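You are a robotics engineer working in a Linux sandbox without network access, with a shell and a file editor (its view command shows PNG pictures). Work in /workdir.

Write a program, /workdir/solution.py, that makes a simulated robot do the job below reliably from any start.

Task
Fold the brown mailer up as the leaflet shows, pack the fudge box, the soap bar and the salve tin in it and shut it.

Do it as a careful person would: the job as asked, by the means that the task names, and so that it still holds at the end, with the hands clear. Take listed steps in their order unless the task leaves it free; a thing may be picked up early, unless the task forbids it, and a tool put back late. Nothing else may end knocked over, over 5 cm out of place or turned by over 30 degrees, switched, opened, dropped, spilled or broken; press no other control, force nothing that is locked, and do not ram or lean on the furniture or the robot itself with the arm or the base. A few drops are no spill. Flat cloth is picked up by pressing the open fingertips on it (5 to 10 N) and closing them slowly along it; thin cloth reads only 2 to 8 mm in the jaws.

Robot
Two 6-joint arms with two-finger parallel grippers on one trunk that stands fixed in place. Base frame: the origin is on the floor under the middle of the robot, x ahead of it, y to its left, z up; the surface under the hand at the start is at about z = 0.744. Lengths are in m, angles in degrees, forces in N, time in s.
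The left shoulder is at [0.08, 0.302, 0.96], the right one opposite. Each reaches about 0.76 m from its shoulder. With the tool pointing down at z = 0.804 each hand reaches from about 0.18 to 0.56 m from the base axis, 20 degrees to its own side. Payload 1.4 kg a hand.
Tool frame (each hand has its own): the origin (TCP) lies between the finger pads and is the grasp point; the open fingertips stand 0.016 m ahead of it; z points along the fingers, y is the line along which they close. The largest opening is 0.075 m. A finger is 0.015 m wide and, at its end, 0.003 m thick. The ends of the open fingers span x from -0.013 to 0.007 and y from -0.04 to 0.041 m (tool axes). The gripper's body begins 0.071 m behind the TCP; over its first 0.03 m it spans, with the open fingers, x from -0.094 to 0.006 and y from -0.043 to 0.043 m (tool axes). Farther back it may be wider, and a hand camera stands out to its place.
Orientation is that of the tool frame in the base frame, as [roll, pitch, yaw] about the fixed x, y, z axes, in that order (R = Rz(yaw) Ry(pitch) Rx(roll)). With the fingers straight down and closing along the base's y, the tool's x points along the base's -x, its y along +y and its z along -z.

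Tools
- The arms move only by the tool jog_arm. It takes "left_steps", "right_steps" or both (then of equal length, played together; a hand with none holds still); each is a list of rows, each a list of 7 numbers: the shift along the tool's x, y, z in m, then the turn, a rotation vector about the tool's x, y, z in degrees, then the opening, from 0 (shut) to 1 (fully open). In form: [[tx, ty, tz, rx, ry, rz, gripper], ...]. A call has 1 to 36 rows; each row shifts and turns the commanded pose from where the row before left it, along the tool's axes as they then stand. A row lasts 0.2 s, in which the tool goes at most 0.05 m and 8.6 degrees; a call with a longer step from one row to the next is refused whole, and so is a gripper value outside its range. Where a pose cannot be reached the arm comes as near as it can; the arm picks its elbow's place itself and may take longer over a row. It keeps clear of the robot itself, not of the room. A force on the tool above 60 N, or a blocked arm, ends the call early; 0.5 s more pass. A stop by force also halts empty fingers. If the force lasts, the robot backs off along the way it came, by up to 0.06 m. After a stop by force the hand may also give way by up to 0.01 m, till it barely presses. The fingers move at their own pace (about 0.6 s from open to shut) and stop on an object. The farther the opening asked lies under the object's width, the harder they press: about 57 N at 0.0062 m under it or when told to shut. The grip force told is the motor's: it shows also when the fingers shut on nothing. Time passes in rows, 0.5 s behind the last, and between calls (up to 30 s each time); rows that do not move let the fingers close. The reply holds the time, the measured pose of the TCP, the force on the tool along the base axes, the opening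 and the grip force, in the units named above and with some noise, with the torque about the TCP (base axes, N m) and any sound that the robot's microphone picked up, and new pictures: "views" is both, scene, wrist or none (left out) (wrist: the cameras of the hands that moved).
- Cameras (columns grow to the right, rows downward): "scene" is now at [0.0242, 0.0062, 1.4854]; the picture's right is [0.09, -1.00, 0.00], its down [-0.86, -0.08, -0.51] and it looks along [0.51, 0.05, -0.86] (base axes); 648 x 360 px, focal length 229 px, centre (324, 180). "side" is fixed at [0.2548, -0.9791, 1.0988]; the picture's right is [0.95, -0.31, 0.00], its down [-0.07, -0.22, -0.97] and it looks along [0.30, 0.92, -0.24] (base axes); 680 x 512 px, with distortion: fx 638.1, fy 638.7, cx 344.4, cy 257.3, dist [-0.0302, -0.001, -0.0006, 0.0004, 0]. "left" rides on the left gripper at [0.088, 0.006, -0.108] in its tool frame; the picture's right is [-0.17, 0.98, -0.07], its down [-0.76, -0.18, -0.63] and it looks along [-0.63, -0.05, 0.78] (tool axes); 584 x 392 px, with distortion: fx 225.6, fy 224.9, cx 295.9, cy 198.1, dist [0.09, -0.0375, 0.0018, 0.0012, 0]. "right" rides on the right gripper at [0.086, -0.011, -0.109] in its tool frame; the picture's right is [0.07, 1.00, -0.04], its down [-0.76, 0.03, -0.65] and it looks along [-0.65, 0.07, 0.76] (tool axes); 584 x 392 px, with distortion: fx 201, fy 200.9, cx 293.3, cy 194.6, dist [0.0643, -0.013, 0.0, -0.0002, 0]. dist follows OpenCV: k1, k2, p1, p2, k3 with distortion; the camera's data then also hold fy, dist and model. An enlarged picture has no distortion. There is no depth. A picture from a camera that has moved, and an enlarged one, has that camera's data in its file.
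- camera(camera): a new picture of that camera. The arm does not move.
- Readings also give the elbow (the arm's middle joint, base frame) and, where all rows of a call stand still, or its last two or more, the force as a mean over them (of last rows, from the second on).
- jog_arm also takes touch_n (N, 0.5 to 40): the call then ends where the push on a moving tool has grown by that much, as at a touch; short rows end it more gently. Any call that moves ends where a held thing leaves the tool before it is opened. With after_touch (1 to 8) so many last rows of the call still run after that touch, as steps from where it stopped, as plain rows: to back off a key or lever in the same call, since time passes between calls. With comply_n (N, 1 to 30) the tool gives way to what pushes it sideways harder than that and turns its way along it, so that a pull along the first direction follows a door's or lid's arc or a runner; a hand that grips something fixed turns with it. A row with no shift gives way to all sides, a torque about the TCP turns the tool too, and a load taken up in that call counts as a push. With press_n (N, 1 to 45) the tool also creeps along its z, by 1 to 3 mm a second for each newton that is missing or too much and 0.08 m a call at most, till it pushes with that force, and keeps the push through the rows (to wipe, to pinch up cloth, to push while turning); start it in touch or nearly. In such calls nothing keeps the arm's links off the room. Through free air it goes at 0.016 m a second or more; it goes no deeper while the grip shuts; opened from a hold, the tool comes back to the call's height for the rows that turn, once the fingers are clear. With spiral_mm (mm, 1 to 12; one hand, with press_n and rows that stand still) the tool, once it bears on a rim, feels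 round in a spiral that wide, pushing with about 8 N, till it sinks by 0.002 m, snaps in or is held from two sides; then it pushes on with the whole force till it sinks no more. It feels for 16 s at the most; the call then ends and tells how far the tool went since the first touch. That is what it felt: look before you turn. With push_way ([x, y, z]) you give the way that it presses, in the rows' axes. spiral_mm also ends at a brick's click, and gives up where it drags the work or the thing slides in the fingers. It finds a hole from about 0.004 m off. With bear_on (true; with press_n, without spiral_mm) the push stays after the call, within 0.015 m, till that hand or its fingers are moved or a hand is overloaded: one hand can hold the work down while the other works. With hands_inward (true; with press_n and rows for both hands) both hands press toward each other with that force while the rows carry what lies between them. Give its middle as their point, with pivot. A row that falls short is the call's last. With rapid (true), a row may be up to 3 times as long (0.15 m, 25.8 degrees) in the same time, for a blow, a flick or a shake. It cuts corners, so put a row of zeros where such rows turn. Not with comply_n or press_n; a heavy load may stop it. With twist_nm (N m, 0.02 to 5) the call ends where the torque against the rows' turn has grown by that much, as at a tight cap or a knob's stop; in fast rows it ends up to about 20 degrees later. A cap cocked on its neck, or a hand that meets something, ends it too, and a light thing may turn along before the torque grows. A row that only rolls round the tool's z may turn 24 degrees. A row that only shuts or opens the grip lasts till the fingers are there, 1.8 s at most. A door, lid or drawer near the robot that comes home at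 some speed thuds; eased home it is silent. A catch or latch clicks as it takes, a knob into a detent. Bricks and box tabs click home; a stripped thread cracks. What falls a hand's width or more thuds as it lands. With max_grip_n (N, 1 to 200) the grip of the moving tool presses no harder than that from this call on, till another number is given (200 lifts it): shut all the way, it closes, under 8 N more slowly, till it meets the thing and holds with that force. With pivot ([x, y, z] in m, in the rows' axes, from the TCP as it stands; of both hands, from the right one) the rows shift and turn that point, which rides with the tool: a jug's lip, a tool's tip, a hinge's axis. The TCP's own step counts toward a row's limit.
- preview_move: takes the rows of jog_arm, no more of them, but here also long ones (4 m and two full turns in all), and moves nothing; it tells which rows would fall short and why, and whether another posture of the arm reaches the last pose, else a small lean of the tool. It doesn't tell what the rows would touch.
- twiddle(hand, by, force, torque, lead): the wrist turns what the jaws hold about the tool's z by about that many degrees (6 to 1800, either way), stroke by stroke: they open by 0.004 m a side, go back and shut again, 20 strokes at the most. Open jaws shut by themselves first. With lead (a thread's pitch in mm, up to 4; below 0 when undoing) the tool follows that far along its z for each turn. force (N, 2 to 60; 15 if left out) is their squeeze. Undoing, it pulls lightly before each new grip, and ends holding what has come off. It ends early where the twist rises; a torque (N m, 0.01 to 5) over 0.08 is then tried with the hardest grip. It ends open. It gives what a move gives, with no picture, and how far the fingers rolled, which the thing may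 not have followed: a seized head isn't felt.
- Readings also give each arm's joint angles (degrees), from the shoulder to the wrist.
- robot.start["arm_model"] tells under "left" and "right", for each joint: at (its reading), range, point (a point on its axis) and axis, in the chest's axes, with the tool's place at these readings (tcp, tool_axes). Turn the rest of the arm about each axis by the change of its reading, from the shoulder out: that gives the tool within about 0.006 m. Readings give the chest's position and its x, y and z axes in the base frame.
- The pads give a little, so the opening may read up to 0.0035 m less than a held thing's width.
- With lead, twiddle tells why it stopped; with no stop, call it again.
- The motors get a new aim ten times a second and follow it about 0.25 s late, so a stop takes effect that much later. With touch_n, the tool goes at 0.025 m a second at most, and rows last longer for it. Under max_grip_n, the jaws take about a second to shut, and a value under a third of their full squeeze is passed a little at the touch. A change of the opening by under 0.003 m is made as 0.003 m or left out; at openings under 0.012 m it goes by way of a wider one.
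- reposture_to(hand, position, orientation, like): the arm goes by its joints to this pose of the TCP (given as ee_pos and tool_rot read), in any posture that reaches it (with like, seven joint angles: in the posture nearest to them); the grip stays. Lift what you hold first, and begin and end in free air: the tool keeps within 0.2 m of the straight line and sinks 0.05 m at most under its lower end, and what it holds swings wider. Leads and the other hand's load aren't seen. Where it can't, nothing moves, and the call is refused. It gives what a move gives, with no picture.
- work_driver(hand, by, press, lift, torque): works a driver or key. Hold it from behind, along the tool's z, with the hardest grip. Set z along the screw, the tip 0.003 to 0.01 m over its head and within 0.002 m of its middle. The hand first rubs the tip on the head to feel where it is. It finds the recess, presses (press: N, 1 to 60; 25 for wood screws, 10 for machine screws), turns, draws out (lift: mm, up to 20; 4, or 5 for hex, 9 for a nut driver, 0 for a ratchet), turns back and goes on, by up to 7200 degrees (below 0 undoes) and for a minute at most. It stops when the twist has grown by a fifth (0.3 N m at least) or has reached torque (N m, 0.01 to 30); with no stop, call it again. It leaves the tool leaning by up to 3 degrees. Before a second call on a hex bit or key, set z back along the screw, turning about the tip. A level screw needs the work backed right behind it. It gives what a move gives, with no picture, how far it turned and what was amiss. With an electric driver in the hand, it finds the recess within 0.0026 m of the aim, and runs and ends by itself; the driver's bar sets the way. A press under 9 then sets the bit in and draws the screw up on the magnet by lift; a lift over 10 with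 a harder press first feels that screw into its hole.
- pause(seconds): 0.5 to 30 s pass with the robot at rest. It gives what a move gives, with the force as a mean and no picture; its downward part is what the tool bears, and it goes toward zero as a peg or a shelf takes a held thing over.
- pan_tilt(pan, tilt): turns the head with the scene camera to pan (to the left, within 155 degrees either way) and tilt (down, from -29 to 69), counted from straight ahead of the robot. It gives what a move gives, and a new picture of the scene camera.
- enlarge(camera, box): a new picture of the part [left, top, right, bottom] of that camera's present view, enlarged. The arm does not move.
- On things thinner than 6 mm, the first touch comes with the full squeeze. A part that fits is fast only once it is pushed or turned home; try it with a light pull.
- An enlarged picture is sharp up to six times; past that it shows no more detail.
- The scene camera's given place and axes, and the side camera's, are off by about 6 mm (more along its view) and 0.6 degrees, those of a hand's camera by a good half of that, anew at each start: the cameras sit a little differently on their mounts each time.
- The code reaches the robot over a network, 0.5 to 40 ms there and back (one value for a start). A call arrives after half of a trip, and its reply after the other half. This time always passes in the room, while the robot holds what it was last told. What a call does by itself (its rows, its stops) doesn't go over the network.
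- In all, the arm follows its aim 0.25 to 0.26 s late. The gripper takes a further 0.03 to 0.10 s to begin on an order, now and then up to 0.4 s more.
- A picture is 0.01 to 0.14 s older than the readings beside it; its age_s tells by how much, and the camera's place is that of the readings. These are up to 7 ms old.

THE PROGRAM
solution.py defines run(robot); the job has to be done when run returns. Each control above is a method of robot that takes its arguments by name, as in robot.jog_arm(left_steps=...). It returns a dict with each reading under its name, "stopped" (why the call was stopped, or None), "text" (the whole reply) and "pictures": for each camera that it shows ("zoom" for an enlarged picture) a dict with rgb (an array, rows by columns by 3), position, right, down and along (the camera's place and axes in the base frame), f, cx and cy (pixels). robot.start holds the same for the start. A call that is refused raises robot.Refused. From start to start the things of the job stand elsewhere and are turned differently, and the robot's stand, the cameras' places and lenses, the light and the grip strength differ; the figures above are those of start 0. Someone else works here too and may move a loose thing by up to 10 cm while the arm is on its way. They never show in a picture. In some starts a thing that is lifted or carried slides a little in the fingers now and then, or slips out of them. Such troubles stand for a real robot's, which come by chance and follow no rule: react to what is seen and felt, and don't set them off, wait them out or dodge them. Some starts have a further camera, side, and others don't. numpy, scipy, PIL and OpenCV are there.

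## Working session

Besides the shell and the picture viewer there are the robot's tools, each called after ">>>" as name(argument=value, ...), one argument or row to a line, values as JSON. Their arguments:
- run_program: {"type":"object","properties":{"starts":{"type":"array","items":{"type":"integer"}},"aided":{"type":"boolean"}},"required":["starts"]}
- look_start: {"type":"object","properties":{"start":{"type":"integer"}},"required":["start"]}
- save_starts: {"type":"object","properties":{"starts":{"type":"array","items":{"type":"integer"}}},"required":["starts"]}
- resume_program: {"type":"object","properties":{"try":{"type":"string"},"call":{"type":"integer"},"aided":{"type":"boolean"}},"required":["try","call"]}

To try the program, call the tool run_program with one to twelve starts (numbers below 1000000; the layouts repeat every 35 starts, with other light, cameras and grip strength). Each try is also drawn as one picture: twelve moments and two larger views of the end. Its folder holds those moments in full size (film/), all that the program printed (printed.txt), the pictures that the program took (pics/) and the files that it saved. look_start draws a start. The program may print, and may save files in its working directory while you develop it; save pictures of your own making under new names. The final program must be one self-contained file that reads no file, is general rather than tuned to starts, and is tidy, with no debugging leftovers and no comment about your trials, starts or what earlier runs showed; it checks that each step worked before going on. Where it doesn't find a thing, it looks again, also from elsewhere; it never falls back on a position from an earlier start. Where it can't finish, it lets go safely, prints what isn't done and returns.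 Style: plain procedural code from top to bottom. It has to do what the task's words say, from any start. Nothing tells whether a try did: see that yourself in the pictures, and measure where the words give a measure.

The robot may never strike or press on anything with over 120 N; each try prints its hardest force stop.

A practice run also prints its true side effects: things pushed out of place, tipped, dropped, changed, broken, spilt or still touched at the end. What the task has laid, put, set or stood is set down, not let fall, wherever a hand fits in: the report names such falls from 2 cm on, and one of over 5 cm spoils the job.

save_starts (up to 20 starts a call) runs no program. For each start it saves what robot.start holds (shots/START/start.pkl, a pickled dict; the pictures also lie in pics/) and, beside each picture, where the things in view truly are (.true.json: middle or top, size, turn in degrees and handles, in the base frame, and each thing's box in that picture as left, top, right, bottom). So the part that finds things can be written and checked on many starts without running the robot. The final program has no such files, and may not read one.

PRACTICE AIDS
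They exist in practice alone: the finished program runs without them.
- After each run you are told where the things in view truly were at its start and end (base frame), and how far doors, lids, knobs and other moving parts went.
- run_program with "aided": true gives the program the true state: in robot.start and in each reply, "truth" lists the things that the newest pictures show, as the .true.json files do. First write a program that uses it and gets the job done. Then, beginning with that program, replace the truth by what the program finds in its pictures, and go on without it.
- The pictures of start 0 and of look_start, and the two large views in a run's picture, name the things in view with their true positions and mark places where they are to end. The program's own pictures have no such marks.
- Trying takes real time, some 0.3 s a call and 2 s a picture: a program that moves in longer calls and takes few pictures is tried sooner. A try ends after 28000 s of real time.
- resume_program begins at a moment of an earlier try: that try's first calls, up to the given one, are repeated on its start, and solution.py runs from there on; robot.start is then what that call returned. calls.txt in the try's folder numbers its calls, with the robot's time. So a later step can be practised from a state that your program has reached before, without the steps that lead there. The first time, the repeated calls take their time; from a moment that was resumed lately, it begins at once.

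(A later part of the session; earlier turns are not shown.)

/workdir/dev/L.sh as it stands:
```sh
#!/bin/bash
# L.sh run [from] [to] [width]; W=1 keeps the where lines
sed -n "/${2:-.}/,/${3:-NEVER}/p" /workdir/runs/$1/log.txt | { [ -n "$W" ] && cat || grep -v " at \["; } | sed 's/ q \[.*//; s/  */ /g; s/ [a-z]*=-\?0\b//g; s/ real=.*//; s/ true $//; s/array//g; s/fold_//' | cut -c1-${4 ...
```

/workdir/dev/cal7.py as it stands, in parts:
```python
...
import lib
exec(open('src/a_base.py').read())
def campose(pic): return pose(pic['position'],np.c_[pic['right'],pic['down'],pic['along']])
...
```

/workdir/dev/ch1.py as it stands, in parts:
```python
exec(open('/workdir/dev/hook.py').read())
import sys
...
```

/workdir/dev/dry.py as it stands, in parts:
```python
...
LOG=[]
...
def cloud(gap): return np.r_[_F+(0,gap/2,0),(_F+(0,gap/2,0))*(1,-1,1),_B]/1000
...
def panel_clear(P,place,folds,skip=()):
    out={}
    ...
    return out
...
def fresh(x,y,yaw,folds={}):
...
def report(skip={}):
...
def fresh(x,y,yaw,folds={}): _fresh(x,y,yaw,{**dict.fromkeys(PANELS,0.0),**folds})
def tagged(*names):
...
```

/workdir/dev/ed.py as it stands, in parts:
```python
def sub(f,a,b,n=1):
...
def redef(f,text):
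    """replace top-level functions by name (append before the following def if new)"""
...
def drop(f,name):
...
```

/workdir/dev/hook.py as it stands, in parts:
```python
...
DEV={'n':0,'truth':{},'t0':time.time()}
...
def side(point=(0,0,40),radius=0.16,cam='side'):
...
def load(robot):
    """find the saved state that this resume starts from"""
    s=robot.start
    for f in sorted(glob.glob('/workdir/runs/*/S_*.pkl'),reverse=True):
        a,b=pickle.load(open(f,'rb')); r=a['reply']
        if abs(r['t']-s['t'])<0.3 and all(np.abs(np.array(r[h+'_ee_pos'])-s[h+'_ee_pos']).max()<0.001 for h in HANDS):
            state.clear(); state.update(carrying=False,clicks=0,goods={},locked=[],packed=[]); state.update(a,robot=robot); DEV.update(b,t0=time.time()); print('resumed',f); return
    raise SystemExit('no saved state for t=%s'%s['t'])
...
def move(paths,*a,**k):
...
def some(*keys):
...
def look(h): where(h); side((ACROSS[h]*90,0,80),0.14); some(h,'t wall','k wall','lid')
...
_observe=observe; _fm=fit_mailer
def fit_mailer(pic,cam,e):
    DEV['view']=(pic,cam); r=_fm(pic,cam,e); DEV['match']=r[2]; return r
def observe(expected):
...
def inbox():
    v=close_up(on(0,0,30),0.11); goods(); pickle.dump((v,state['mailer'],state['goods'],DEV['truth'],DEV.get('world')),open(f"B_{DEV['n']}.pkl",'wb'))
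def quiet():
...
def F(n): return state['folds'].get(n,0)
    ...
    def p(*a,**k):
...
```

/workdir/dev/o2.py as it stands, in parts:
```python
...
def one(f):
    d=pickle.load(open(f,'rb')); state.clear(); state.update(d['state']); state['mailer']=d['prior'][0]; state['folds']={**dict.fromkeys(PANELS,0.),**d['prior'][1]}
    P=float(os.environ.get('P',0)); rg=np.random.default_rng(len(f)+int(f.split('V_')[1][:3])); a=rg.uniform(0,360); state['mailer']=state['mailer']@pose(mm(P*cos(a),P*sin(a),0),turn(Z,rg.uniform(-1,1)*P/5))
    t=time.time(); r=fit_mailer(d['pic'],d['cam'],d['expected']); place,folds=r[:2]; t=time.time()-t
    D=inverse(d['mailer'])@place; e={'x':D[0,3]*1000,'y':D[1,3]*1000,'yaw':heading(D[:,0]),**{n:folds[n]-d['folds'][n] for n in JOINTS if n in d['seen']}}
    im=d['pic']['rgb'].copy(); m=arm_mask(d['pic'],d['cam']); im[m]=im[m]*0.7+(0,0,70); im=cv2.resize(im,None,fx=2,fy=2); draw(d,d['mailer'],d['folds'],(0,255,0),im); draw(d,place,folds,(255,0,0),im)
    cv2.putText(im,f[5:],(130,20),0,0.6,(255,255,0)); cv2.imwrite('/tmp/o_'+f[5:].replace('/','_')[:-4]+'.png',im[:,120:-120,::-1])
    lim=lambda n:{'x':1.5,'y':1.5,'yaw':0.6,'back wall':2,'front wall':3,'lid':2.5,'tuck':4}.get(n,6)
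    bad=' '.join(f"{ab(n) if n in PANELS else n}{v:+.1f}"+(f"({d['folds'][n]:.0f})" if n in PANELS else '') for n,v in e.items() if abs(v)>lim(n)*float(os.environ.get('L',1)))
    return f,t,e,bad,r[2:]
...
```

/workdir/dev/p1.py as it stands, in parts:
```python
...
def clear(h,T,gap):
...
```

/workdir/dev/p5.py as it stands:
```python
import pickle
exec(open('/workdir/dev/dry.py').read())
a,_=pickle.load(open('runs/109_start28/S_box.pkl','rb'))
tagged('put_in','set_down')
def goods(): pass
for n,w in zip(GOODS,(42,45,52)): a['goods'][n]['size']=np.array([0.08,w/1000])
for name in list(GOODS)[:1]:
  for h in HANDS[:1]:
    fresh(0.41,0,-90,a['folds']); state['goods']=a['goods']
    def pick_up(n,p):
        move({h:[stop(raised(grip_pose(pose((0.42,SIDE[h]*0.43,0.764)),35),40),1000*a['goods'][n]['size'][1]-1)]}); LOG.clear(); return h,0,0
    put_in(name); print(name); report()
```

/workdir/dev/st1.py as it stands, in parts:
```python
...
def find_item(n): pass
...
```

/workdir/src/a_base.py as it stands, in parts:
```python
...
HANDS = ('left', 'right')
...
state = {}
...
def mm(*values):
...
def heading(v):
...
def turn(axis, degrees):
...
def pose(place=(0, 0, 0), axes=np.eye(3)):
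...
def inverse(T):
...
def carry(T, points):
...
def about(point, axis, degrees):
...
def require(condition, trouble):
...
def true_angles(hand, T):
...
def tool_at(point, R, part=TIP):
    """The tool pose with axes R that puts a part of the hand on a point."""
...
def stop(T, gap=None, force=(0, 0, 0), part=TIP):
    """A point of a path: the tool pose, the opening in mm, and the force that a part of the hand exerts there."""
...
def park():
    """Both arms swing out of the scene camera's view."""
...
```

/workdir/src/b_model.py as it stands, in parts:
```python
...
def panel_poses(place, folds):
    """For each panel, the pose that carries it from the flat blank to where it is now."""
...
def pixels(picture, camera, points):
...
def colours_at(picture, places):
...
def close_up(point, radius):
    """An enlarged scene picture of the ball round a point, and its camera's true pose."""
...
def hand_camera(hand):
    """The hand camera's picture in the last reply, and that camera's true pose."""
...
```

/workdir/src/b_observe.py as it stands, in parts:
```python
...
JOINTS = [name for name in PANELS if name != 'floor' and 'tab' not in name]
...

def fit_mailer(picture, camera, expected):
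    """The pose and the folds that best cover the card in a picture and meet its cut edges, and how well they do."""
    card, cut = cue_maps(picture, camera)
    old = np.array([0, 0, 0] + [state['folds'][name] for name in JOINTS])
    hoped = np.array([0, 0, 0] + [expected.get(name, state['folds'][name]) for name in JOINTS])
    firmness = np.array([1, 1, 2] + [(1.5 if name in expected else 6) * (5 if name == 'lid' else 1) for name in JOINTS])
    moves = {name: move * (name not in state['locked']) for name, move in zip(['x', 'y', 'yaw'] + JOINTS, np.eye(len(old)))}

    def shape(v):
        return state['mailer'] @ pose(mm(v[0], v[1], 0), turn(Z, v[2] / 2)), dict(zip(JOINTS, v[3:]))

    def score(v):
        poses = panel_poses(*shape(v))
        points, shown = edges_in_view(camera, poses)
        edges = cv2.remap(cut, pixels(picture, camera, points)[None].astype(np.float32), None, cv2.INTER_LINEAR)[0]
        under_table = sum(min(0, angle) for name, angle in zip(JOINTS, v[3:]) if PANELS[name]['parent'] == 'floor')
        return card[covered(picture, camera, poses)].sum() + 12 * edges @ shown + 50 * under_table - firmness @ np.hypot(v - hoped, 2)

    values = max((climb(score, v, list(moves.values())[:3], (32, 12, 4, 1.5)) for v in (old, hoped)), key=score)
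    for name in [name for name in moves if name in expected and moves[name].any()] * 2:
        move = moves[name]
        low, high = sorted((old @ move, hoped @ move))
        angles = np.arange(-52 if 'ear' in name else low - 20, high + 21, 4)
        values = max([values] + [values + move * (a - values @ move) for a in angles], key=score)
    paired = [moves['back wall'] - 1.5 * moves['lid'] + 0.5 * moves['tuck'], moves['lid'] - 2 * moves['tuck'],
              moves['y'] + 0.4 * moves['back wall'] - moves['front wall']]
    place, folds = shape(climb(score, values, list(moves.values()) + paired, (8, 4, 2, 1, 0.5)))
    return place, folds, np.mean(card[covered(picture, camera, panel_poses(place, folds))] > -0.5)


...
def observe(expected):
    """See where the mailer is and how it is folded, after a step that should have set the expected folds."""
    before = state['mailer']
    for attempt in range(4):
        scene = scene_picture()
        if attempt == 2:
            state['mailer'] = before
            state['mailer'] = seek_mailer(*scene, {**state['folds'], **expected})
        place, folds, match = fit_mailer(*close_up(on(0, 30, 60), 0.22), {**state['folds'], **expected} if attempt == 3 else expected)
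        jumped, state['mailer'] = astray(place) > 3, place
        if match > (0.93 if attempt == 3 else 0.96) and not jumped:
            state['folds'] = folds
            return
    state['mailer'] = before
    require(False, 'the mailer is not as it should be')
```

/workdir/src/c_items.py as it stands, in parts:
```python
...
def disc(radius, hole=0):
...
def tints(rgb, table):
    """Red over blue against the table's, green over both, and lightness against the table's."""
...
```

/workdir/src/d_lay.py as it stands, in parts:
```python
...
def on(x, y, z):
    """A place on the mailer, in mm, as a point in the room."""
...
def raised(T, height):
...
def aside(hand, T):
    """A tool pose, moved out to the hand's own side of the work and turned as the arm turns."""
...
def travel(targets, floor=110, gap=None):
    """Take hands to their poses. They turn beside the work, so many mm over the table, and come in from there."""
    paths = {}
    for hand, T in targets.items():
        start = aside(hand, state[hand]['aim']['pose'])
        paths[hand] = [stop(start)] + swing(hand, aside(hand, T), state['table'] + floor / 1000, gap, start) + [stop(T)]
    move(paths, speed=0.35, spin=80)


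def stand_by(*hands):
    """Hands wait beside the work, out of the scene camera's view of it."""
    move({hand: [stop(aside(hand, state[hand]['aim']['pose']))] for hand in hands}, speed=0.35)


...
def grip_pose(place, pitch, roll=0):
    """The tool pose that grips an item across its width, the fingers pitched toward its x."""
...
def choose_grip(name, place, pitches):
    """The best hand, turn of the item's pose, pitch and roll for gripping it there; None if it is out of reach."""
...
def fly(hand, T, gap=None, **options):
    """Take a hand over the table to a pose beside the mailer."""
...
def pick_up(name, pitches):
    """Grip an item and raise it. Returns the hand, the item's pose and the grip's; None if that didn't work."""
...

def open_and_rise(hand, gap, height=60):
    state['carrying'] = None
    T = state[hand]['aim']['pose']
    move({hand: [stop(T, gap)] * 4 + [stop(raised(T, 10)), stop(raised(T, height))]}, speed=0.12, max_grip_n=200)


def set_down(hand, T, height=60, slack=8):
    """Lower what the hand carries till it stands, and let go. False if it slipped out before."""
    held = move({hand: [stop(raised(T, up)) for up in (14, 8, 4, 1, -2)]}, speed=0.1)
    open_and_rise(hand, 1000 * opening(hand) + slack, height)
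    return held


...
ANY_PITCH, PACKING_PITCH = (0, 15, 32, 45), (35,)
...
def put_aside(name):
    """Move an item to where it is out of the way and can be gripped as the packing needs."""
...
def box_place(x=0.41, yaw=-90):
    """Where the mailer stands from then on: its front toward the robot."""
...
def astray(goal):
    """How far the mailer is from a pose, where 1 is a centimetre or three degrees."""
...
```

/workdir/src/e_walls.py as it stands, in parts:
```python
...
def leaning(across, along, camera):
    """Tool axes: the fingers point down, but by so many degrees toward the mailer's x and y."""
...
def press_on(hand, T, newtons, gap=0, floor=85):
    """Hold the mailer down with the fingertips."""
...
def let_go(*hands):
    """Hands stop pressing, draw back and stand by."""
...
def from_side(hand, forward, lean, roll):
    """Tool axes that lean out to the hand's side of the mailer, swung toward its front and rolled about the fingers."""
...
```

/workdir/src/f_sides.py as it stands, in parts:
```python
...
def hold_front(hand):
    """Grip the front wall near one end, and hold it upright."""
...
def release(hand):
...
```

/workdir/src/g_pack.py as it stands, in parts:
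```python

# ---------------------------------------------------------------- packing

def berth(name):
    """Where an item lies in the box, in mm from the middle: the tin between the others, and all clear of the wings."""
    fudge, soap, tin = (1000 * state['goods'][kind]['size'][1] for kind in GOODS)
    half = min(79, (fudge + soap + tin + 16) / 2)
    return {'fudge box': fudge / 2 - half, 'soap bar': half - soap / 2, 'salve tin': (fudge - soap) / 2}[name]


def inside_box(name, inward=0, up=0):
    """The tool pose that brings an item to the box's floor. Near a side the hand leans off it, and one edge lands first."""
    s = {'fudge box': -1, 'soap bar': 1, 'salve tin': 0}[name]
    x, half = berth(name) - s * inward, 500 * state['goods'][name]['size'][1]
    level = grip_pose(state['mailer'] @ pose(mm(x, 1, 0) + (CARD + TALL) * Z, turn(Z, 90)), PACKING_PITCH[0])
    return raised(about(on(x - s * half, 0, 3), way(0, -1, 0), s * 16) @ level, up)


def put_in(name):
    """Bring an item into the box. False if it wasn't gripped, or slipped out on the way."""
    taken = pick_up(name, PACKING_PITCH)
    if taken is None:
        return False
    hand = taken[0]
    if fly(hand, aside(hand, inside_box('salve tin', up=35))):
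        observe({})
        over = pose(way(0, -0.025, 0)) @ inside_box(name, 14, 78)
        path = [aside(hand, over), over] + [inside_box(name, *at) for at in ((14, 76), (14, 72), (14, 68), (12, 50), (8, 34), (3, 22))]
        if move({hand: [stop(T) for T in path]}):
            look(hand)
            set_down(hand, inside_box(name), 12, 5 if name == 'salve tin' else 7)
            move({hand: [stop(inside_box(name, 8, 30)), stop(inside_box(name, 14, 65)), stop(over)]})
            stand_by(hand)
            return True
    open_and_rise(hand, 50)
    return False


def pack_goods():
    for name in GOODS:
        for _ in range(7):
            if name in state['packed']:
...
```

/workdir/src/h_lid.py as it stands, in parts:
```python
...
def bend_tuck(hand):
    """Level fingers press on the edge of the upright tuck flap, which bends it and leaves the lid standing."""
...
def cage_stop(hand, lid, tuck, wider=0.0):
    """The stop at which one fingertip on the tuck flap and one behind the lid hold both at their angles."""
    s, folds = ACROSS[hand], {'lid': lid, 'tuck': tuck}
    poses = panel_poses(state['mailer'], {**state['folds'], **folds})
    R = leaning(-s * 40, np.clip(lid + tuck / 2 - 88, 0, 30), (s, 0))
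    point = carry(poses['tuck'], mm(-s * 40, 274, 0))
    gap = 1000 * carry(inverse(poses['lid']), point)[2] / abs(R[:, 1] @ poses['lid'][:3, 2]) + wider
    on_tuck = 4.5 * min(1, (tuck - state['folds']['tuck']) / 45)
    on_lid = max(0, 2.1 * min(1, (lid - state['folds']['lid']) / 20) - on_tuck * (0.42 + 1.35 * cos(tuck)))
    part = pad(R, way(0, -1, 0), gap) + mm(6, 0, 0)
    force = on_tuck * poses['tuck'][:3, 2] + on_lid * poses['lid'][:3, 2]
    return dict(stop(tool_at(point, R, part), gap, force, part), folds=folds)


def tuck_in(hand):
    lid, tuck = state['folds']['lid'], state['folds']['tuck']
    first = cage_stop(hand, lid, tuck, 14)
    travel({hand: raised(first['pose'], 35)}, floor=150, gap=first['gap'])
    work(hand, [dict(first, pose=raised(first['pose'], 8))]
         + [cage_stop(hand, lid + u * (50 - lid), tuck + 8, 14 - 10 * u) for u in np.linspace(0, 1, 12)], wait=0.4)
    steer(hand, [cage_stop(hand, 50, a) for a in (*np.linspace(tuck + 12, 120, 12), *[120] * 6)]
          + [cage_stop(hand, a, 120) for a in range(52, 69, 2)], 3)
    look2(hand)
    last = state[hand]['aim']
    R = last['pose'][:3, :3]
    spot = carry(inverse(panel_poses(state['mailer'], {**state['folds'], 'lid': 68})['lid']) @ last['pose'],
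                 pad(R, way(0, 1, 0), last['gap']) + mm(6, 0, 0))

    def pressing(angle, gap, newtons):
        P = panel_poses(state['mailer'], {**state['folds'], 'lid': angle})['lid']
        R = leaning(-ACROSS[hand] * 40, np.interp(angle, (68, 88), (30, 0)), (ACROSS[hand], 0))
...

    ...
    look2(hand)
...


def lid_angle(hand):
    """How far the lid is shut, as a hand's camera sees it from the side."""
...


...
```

View /workdir/pics/m.png

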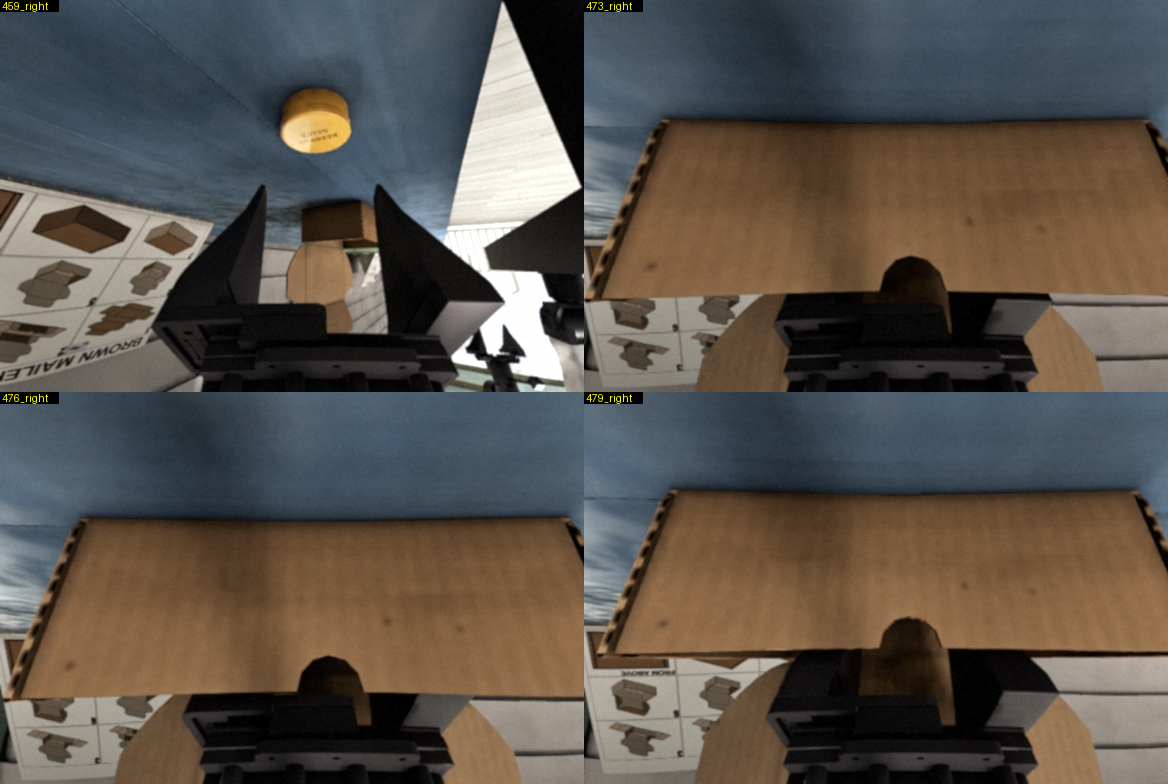

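```bash
cd /workdir && W=1 dev/L.sh 115_start73 "FAILED shut 550" | sed 's/lfe=.*rw=//' | cut -c1-250 | head -7; W=1 dev/L.sh 115_start70 "FAILED shut" | sed 's/lfe=.*rw=//' | cut -c1-150 | head -9; cat > dev/p6.py <<'E'
import pickle
exec(open('/workdir/dev/dry.py').read())
import glob
a=pickle.load(open(sorted(glob.glob('runs/115_start73/V_56*'))[-1],'rb'))['state']
tagged('travel','tuck_in')
fresh(*a['mailer'][:2,3],heading(a['mailer'][:,0]),a['folds']); park(); press_on('left', tool_at(on(-95, 0, 68.5), leaning(33, 5, (0, -1))), 28, floor=45); LOG.clear()
print(a['folds']['lid'],a['folds']['tuck']); tuck_in('right')
for e in [e for e in LOG if e[0]=='right'][10:19]:
    P=carry(e[1]['pose'],cloud(e[1]['gap'])); c=panel_clear(P,e[4],e[5]); n=min(c,key=c.get)
    print(e[6],np.round(carry(inverse(e[4])@e[1]['pose'],TIP)*1000),n,round(c[n]),np.round(true_angles('right',e[1]['pose'])),round(e[1]['gap']),round(1000*(P[:,2].min()-0.744)))
report()
E
python3 dev/p6.py
```

```text
FAILED shut 550 t=694 RuntimeError('the lid does not stay shut') ['shut_lid:126']
Trouble in shutting the lid: the lid does not stay shut
run 559 t=704 moved 0,0,0.0 fw=90 bw=90 l=90 t=88 94 | err 0.2,1.1,-88.5
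shut_lid 564 t=710 moved -0,-1,0.0 | err -0.7,0.0,0.2 true l=78 t=99 lwt=84 liw=95 rwt=87
566 NOTE ['stops so far: 1, the hardest at 107 N', 'stopped in row 17 (right hand): the force on the tool passed its limit at 107 N (the readings are from after the stop)
FAILED shut 567 t=715 RuntimeError('an arm was stopped on its way') ['shut_lid:123', 'tuck_in:82', 'travel:27', 'move:52', 'move:267']
Trouble in shutting the lid: an arm was stopped on its way
FAILED shut 541 t=685 RuntimeError('the lid does not stay shut') ['shut_lid:126']
Trouble in shutting the lid: the lid does not stay shut
run 550 t=694 moved -0,0,0.3 fw=91 bw=90 l=90 t=88 91 | err -1.1,-0.4,-88.9
shut_lid 555 t=700 moved 1,0,0.0 | err 0.7,-1.3,-0.0 true l=46 t=75
567 right at [ 9.8 3. 94.4] err [49.8 46.9 20.2] F [-21.3 0.7 -10.8] gap 63.4
 lw=92 l=38 bw=91 t=111 rw=92
572 NOTE ['stopped in row 9 (right hand): the held thing left the tool; the commanded pose is now the measured one'] stopped in row 9 (right hand): th
575 right at [-4.5 40.3 96.3] err [35.5 53.8 28.3] F [-11.3 -0.3 -21.7] gap 59.8
 lw=92 l=32 bw=90 t=130 rw=92
90.0 88.0
travel [299. -13. 131.] front wall 117 [  0. -11. 150.  -4.  80. -48.] 88 106
travel [281. -28.  91.] front wall 92 [  3.  -6. 160. -21.  80. -51.] 88 64
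travel [215. -26.  91.] front wall 67 [ 16.  -3. 158. -22.  83. -49.] 88 64
travel [150. -25.  91.] right outer wall 27 [ 26.   1. 153. -23.  84. -47.] 88 64
travel [ 85. -24.  91.] front wall 0 [ 35.   8. 146. -22.  84. -47.] 88 64
travel [ 20. -23.  91.] front wall 0 [ 41.  15. 137. -19.  82. -49.] 88 64
travel [-45. -22.  91.] front wall 0 [ 46.  22. 126. -15.  80. -51.] 88 64
tuck_in [-45. -22.  64.] front wall 0 [ 46.  27. 127. -21.  80. -51.] 88 37
tuck_in [-45. -17.  56.] front wall 0 [ 46.  29. 126. -23.  79. -52.] 88 29
travel right 17 leeway 6 [-44, 28, 54, 82, 90, 0] hands 42 table 88 {'front wall': 9, 'lid': 10, 'tuck': 10, 'right inner wall': 12}
tuck_in right 102 leeway 45 [48, 23, 130, -15, 80, -49] hands 28 table 53 {'front wall': 0, 'lid': 5, 'tuck': 0, 'right front ear': 2, 'right outer wall': 0, 'right wall top': 0, 'right inner wall': 2, 'right wing': 4}
tuck_in left 102 leeway 54 [16, 41, 112, 34, 76, 18] hands 28 table 99 {}
```

```bash
cd /workdir
python3 - <<'E'
exec(open('/workdir/dev/ed.py').read())
sub('d_lay.py',"move(paths, speed=0.35, spin=80)","move(paths, spin=80)")
sub('d_lay.py',"for hand in hands}, speed=0.35)","for hand in hands})")
sub('d_lay.py',"height=60, slack=8):","height=60):"); sub('d_lay.py',"+ slack, height","+ 7, height")
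sub('b_observe.py',"def fit_mailer(picture, camera, expected):","def fit_mailer(picture, camera, expected, locked):")
sub('b_observe.py',"(name not in state['locked'])","(name not in locked)")
sub('b_observe.py',"""        place, folds, match = fit_mailer(*close_up(on(0, 30, 60), 0.22), {**state['folds'], **expected} if attempt == 3 else expected)
""","""        if attempt == 3:
            expected = {**state['folds'], **expected}
        place, folds, match = fit_mailer(*close_up(on(0, 30, 60), 0.22), expected, state['locked'])
""")
sub('/workdir/dev/hook.py',"def fit_mailer(pic,cam,e):","def fit_mailer(pic,cam,*e):"); sub('/workdir/dev/hook.py',"_fm(pic,cam,e)","_fm(pic,cam,*e)")
sub('/workdir/dev/o2.py',"d['cam'],d['expected'])","d['cam'],d['expected'],state.get('locked',[]))")
sub('/workdir/dev/o2.py',"state.clear(); ","state.clear(); state.update(pickle.load(open(sorted(glob.glob(os.path.dirname(f)+'/S_*'))[0],'rb'))[0]); ")
open('src/g_pack.py','w').write('''

# ---------------------------------------------------------------- packing

OUTWARD_IN_BOX = {'fudge box': -X, 'soap bar': X, 'salve tin': Y}


def look_inside():
    """See which of the goods are in the box, and between which corners, in mm, each of them lies."""
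    observe({})
    picture, camera = close_up(on(0, 0, 30), 0.11)
    x, y = np.meshgrid(np.arange(-92, 93), np.arange(-58, 59))
    points = carry(state['mailer'], np.stack([x, y, 0 * x + 23], -1) / 1000)
    rgb = cv2.blur(colours_at(picture, pixels(picture, camera, points)), (3, 3))
    card = np.median(colours_at(picture, pixels(picture, camera, [[on(a, 57, 52) for a in range(-70, 71)]]))[0], 0)
    hue, green, light = np.moveaxis(tints(rgb, card) - tints(card, card), 2, 0)
    state['packed'] = {}
    for name, mask in zip(GOODS, ((hue < -0.12) & (green < 0.13) & (light > -0.3), (green > 0.18) & (hue < 0.3) & (light > -0.9),
                                  (hue > 0.7) & (light > -0.25))):
        mask = cv2.morphologyEx(cv2.morphologyEx(mask.astype(np.uint8), cv2.MORPH_CLOSE, disc(4)), cv2.MORPH_OPEN, disc(4)) > 0
        if mask.sum() > 400:
            state['packed'][name] = np.percentile(np.c_[x[mask], y[mask]], (0.1, 99.9), 0)


def berth(name):
    """Where an item lies in the box, in mm from the middle: the tin between the others, and all clear of the wings."""
    fudge, soap, tin = (1000 * state['goods'][kind]['size'][1] for kind in GOODS)
    half, packed = min(79, (fudge + soap + tin + 12) / 2), state['packed']
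    if name == 'salve tin' and len(packed) == 2:
        return np.clip((packed['fudge box'][1, 0] + packed['soap bar'][0, 0]) / 2, -20, 20)
    return {'fudge box': fudge / 2 - half, 'soap bar': half - soap / 2, 'salve tin': 0}[name]


def inside_box(hand, name, inward=0, up=0):
    """The tool pose that brings an item to the box's floor. The hand leans off the near wall, so one edge lands first."""
    out = OUTWARD_IN_BOX[name]
    spot, yaw = np.array([berth(name), 1 + 5 * out[1], 3]) - inward * out, 90 + 90 * ACROSS[hand] * out[1]
    level = grip_pose(state['mailer'] @ pose(spot / 1000 + TALL * Z, turn(Z, yaw)), PACKING_PITCH[0])
    return raised(about(on(*spot - 500 * state['goods'][name]['size'][1] * out), way(*np.cross(out, Z)), 16) @ level, up)


def put_in(name):
    """Bring an item into the box, unless it isn't gripped or slips out on the way."""
    taken = pick_up(name, PACKING_PITCH)
    if taken is None:
        return
    hand = taken[0]
    if fly(hand, aside(hand, inside_box(hand, name, 14, 35))):
        observe({})
        over = pose(way(0, -0.02, 0)) @ inside_box(hand, name, 14, 78)
        way_down = [inside_box(hand, name, *at) for at in ((14, 76), (14, 72), (14, 68), (12, 50), (8, 34), (3, 28))]
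        if move({hand: [stop(T) for T in [aside(hand, over), over] + way_down]}, wait=0.4):
            look(hand)
            set_down(hand, pose(0.7 * lag(hand) * (1, 1, 0)) @ inside_box(hand, name), 12)
            move({hand: [stop(T) for T in way_down[:1:-1] + [over]]})
            stand_by(hand)
            return
    open_and_rise(hand, 50)
    stand_by(hand)


def pack_goods():
    look_inside()
    for name in GOODS:
        for _ in range(7):
            if name in state['packed']:
                break
            if astray(box_place()) > 2:
                hold_front('right')
                release('right')
            find_item(name)
            if choose_grip(name, state['goods'][name]['pose'], PACKING_PITCH) is None:
                put_aside(name)
            else:
                put_in(name)
                look_inside(); inbox()
        require(name in state['packed'], f'the {name} cannot be packed')
''')
sub('a_base.py',"packed=[]","packed={}")
sub('/workdir/dev/hook.py',"0.11); goods();","0.11); goods(); print('   seen',{n[:5]:v.T.astype(int).tolist() for n,v in state['packed'].items()});")
sub('h_lid.py',"on_tuck = 4.5 *","on_tuck = 3.8 *"); sub('h_lid.py',"max(0, 2.1 * min(1, (lid - state['folds']['lid']) / 20)","max(0, np.interp(lid, (50, 66), (2.1, 3.3)) * min(1, (lid - state['folds']['lid']) / 20)")
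sub('h_lid.py',"tuck + 12, 120, 12), *[120] * 6)","tuck + 12, 117, 12), *[117] * 3)"); sub('h_lid.py',"cage_stop(hand, a, 120)","cage_stop(hand, a, 115)")
drop('h_lid.py','lid_angle')
redef('h_lid.py','''
def press_lid(hand):
    """Shut fingertips press a lid home whose tuck flap is already inside."""
    def at(angle):
        return tool_at(carry(panel_poses(state['mailer'], {**state['folds'], 'lid': angle})['lid'], mm(0, 215, 0)),
                       leaning(-ACROSS[hand] * 20, 0, (0, -1)))

    press_on(hand, at(state['folds']['lid']), 4, floor=45)
    move({hand: [stop(at(90), force=-4 * Z), stop(at(90), force=-12 * Z)]}, speed=0.03, wait=5)
    let_go(hand)


def see_lid(hand):
    """See how far the lid is shut. From above that can't be told, so a hand's camera looks from the side."""
    travel({hand: tool_at(on(ACROSS[hand] * 120, -45, 220), from_side(hand, 22, 30, 0))}, gap=75)
    move({hand: [state[hand]['aim']]}, wait=0.4, views='wrist')
    shut = {'lid': 90, 'tuck': 88}
    state['folds'].update(lid=20, tuck=60)
    state['folds'] = fit_mailer(*hand_camera(hand), shut, {'x', 'y', 'yaw', *JOINTS} - set(shut))[1]
    print('side view',F('lid'),F('tuck')); pickle.dump((hand_camera(hand),{k:v for k,v in state.items() if k not in('robot','inside','room','scene')}),open(f"H_{DEV['n']}.pkl",'wb')); some('lid','tuck')
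    park()


def shut_lid():
    for attempt in range(4):
        if state['folds']['lid'] > 20:
            see_lid('right')
        if state['folds']['lid'] > 86:
            return
        require(attempt < 3, 'the lid does not stay shut')
        if state['folds']['lid'] > 62:
            press_lid('right')
        else:
            press_on('left', tool_at(on(-95, 0, 68.5), leaning(33, 5, (0, -1))), 28, floor=45)
            for _ in range(3):
                if state['folds']['tuck'] < 52 and state['folds']['lid'] < 20:
                    bend_tuck('right')
                    stand_by('right')
                    observe({'tuck': 65})
            require(state['folds']['tuck'] > 45, 'the tuck flap does not stay bent')
            tuck_in('right')
            let_go(*HANDS)
        observe({'lid': 90, 'tuck': 88})
''')
E
cat > dev/b1.py <<'E'
import glob,pickle,cv2,numpy as np,sys
for f in sorted(glob.glob('/workdir/src/*.py')): exec(compile(open(f).read(),f,'exec'))
def observe(e): pass
for f in sorted(sum([glob.glob('/workdir/runs/'+a+'.pkl') for a in sys.argv[1:]],[])):
    v,M,G,T,W=pickle.load(open(f,'rb')); state['mailer']=M; close_up=lambda *a:v; look_inside(); o=f[14:-4]
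    for n in GOODS:
        c=carry(inverse(M)@W,T[n]['centre'])*1000 if n in T else None; p=state['packed'].get(n)
        if p is not None: o+=f" | {n[:5]} x {p[0,0]:.0f}..{p[1,0]:.0f}"+(f" e{p[:,0].mean()-c[0]:+.1f} w{p[1,0]-p[0,0]-1000*G[n]['size'][1]:+.0f}" if c is not None else '')
        elif c is not None and abs(c[0])<90 and abs(c[1])<58: o+=f' | {n} MISSED'
    print(o)
E
python3 dev/b1.py '*/B_*'; sed -i 's/for name in list(GOODS)\[:1\]:/for name in list(GOODS)[2:]:/; s/HANDS\[:1\]/HANDS/; s/state\[.goods.\]=a\[.goods.\]/state.update(goods=a["goods"],packed={})/' dev/p5.py; python3 dev/p5.py
```

```text
109_start28/B_475 | fudge x -50..-10 e+0.4 w-0
110_start28/B_468 | fudge x -49..-10 e+0.2 w-1
110_start28/B_492 | fudge x -49..-10 e-0.3 w-1 | soap  x 11..53 e-0.8 w-1
110_start28/B_512 | fudge x -80..-35 e+2.9 w+5 | soap  x 27..73 e-2.7 w+3
110_start28/B_536 | fudge x -80..-36 e+2.9 w+4 | soap  x 30..76 e-2.3 w+3 | salve x -28..26 e-0.5 w-1
114_start28/B_471 | fudge x -72..-33 e+0.2 w-1
114_start28/B_495 | fudge x -72..-32 e+0.2 w+0 | soap  x 33..73 e-1.7 w-3
114_start28/B_519 | fudge x -77..-37 e+0.7 w+0 | soap  x 35..77 e-1.5 w-1 | salve x -27..26 e-0.6 w-3
115_start70/B_382 | fudge x -75..-33 e+0.9 w+0
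115_start70/B_406 | fudge x -74..70 e+52.8 w+102 | soap  x 28..70 e-2.0 w-4
115_start70/B_430 | fudge x -78..82 e+60.7 w+118 | soap  x 35..82 e-2.7 w+1 | salve x -27..21 e-0.1 w-2
115_start71/B_377 | fudge x -77..-35 e+0.5 w+0
115_start71/B_401 | fudge x -77..-36 e+0.5 w-1 | soap  x 29..73 e-1.2 w-4
115_start71/B_425 | fudge x -78..-37 e+0.0 w-1 | soap  x 30..74 e-1.7 w-4 | salve tin MISSED
115_start72/B_379 | fudge x -77..-33 e+1.0 w-1
115_start72/B_403 | fudge x -77..-33 e+1.0 w-1 | soap  x 29..71 e-1.1 w-3
115_start72/B_427 | fudge x -78..-34 e+1.5 w-1 | soap  x 34..75 e-2.1 w-4 | salve x -27..25 e-0.7 w-2
115_start73/B_390 | fudge x -79..-35 e+0.7 w-1
115_start73/B_414 | fudge x -80..-35 e+0.7 w+0 | soap  x 29..74 e-1.4 w-2
115_start73/B_438 | fudge x -80..-35 e+1.2 w+0 | soap  x 35..83 e-2.4 w+2 | salve x -27..22 e+0.2 w-2
116_start70/B_465 | fudge x -77..75 e+56.7 w+110 | soap  x 31..74 e-1.5 w-3 | salve x -25..21 e+0.9 w-4
salve tin
put_in left 35 leeway 28 [-1, 1, 147, -3, 72, -51] hands 217 table 62 {'front wall': 6}
set_down left 11 leeway 59 [37, 36, 116, -6, 71, -52] hands 220 table 32 {'floor': 11, 'front wall': 0}
salve tin
put_in right 35 leeway 28 [-1, 1, 147, -3, 72, -51] hands 217 table 62 {'front wall': 6}
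set_down right 11 leeway 59 [37, 36, 116, -6, 71, -52] hands 220 table 32 {'floor': 11, 'front wall': 0}
```

```bash
cd /workdir && wc -l src/*.py dev/hook.py && cat solution.py | head -30
```

```text
   302 src/a_base.py
   294 src/b_model.py
   145 src/b_observe.py
   145 src/c_items.py
   279 src/d_lay.py
   260 src/e_walls.py
   153 src/f_sides.py
    77 src/g_pack.py
   146 src/h_lid.py
    62 src/i_run.py
   144 dev/hook.py
  2007 total
exec(open('/workdir/dev/hook.py').read())
def set_down(hand,T,height=60,slack=8):
    def show(): where(hand); goods(); call('camera',camera=hand)
    move({hand: [stop(raised(T, up)) for up in (14, 8, 4, 1, -2)]}, speed=0.1); show()
    gap=1000*opening(hand)+slack; state['carrying']=None; T=state[hand]['aim']['pose']
    move({hand: [stop(T, gap)] * 4}, speed=0.12, max_grip_n=200); show()
    move({hand: [stop(raised(T, 10)), stop(raised(T, height))]}, speed=0.12); show()
    return True
def go():
    state['packed'].pop(); pack_goods()
_STEPS=_STEPS[:7]+((go,'go'),)
def run(robot):
    flow(robot,'packed','packed',src='115_start70/S_packed')
```

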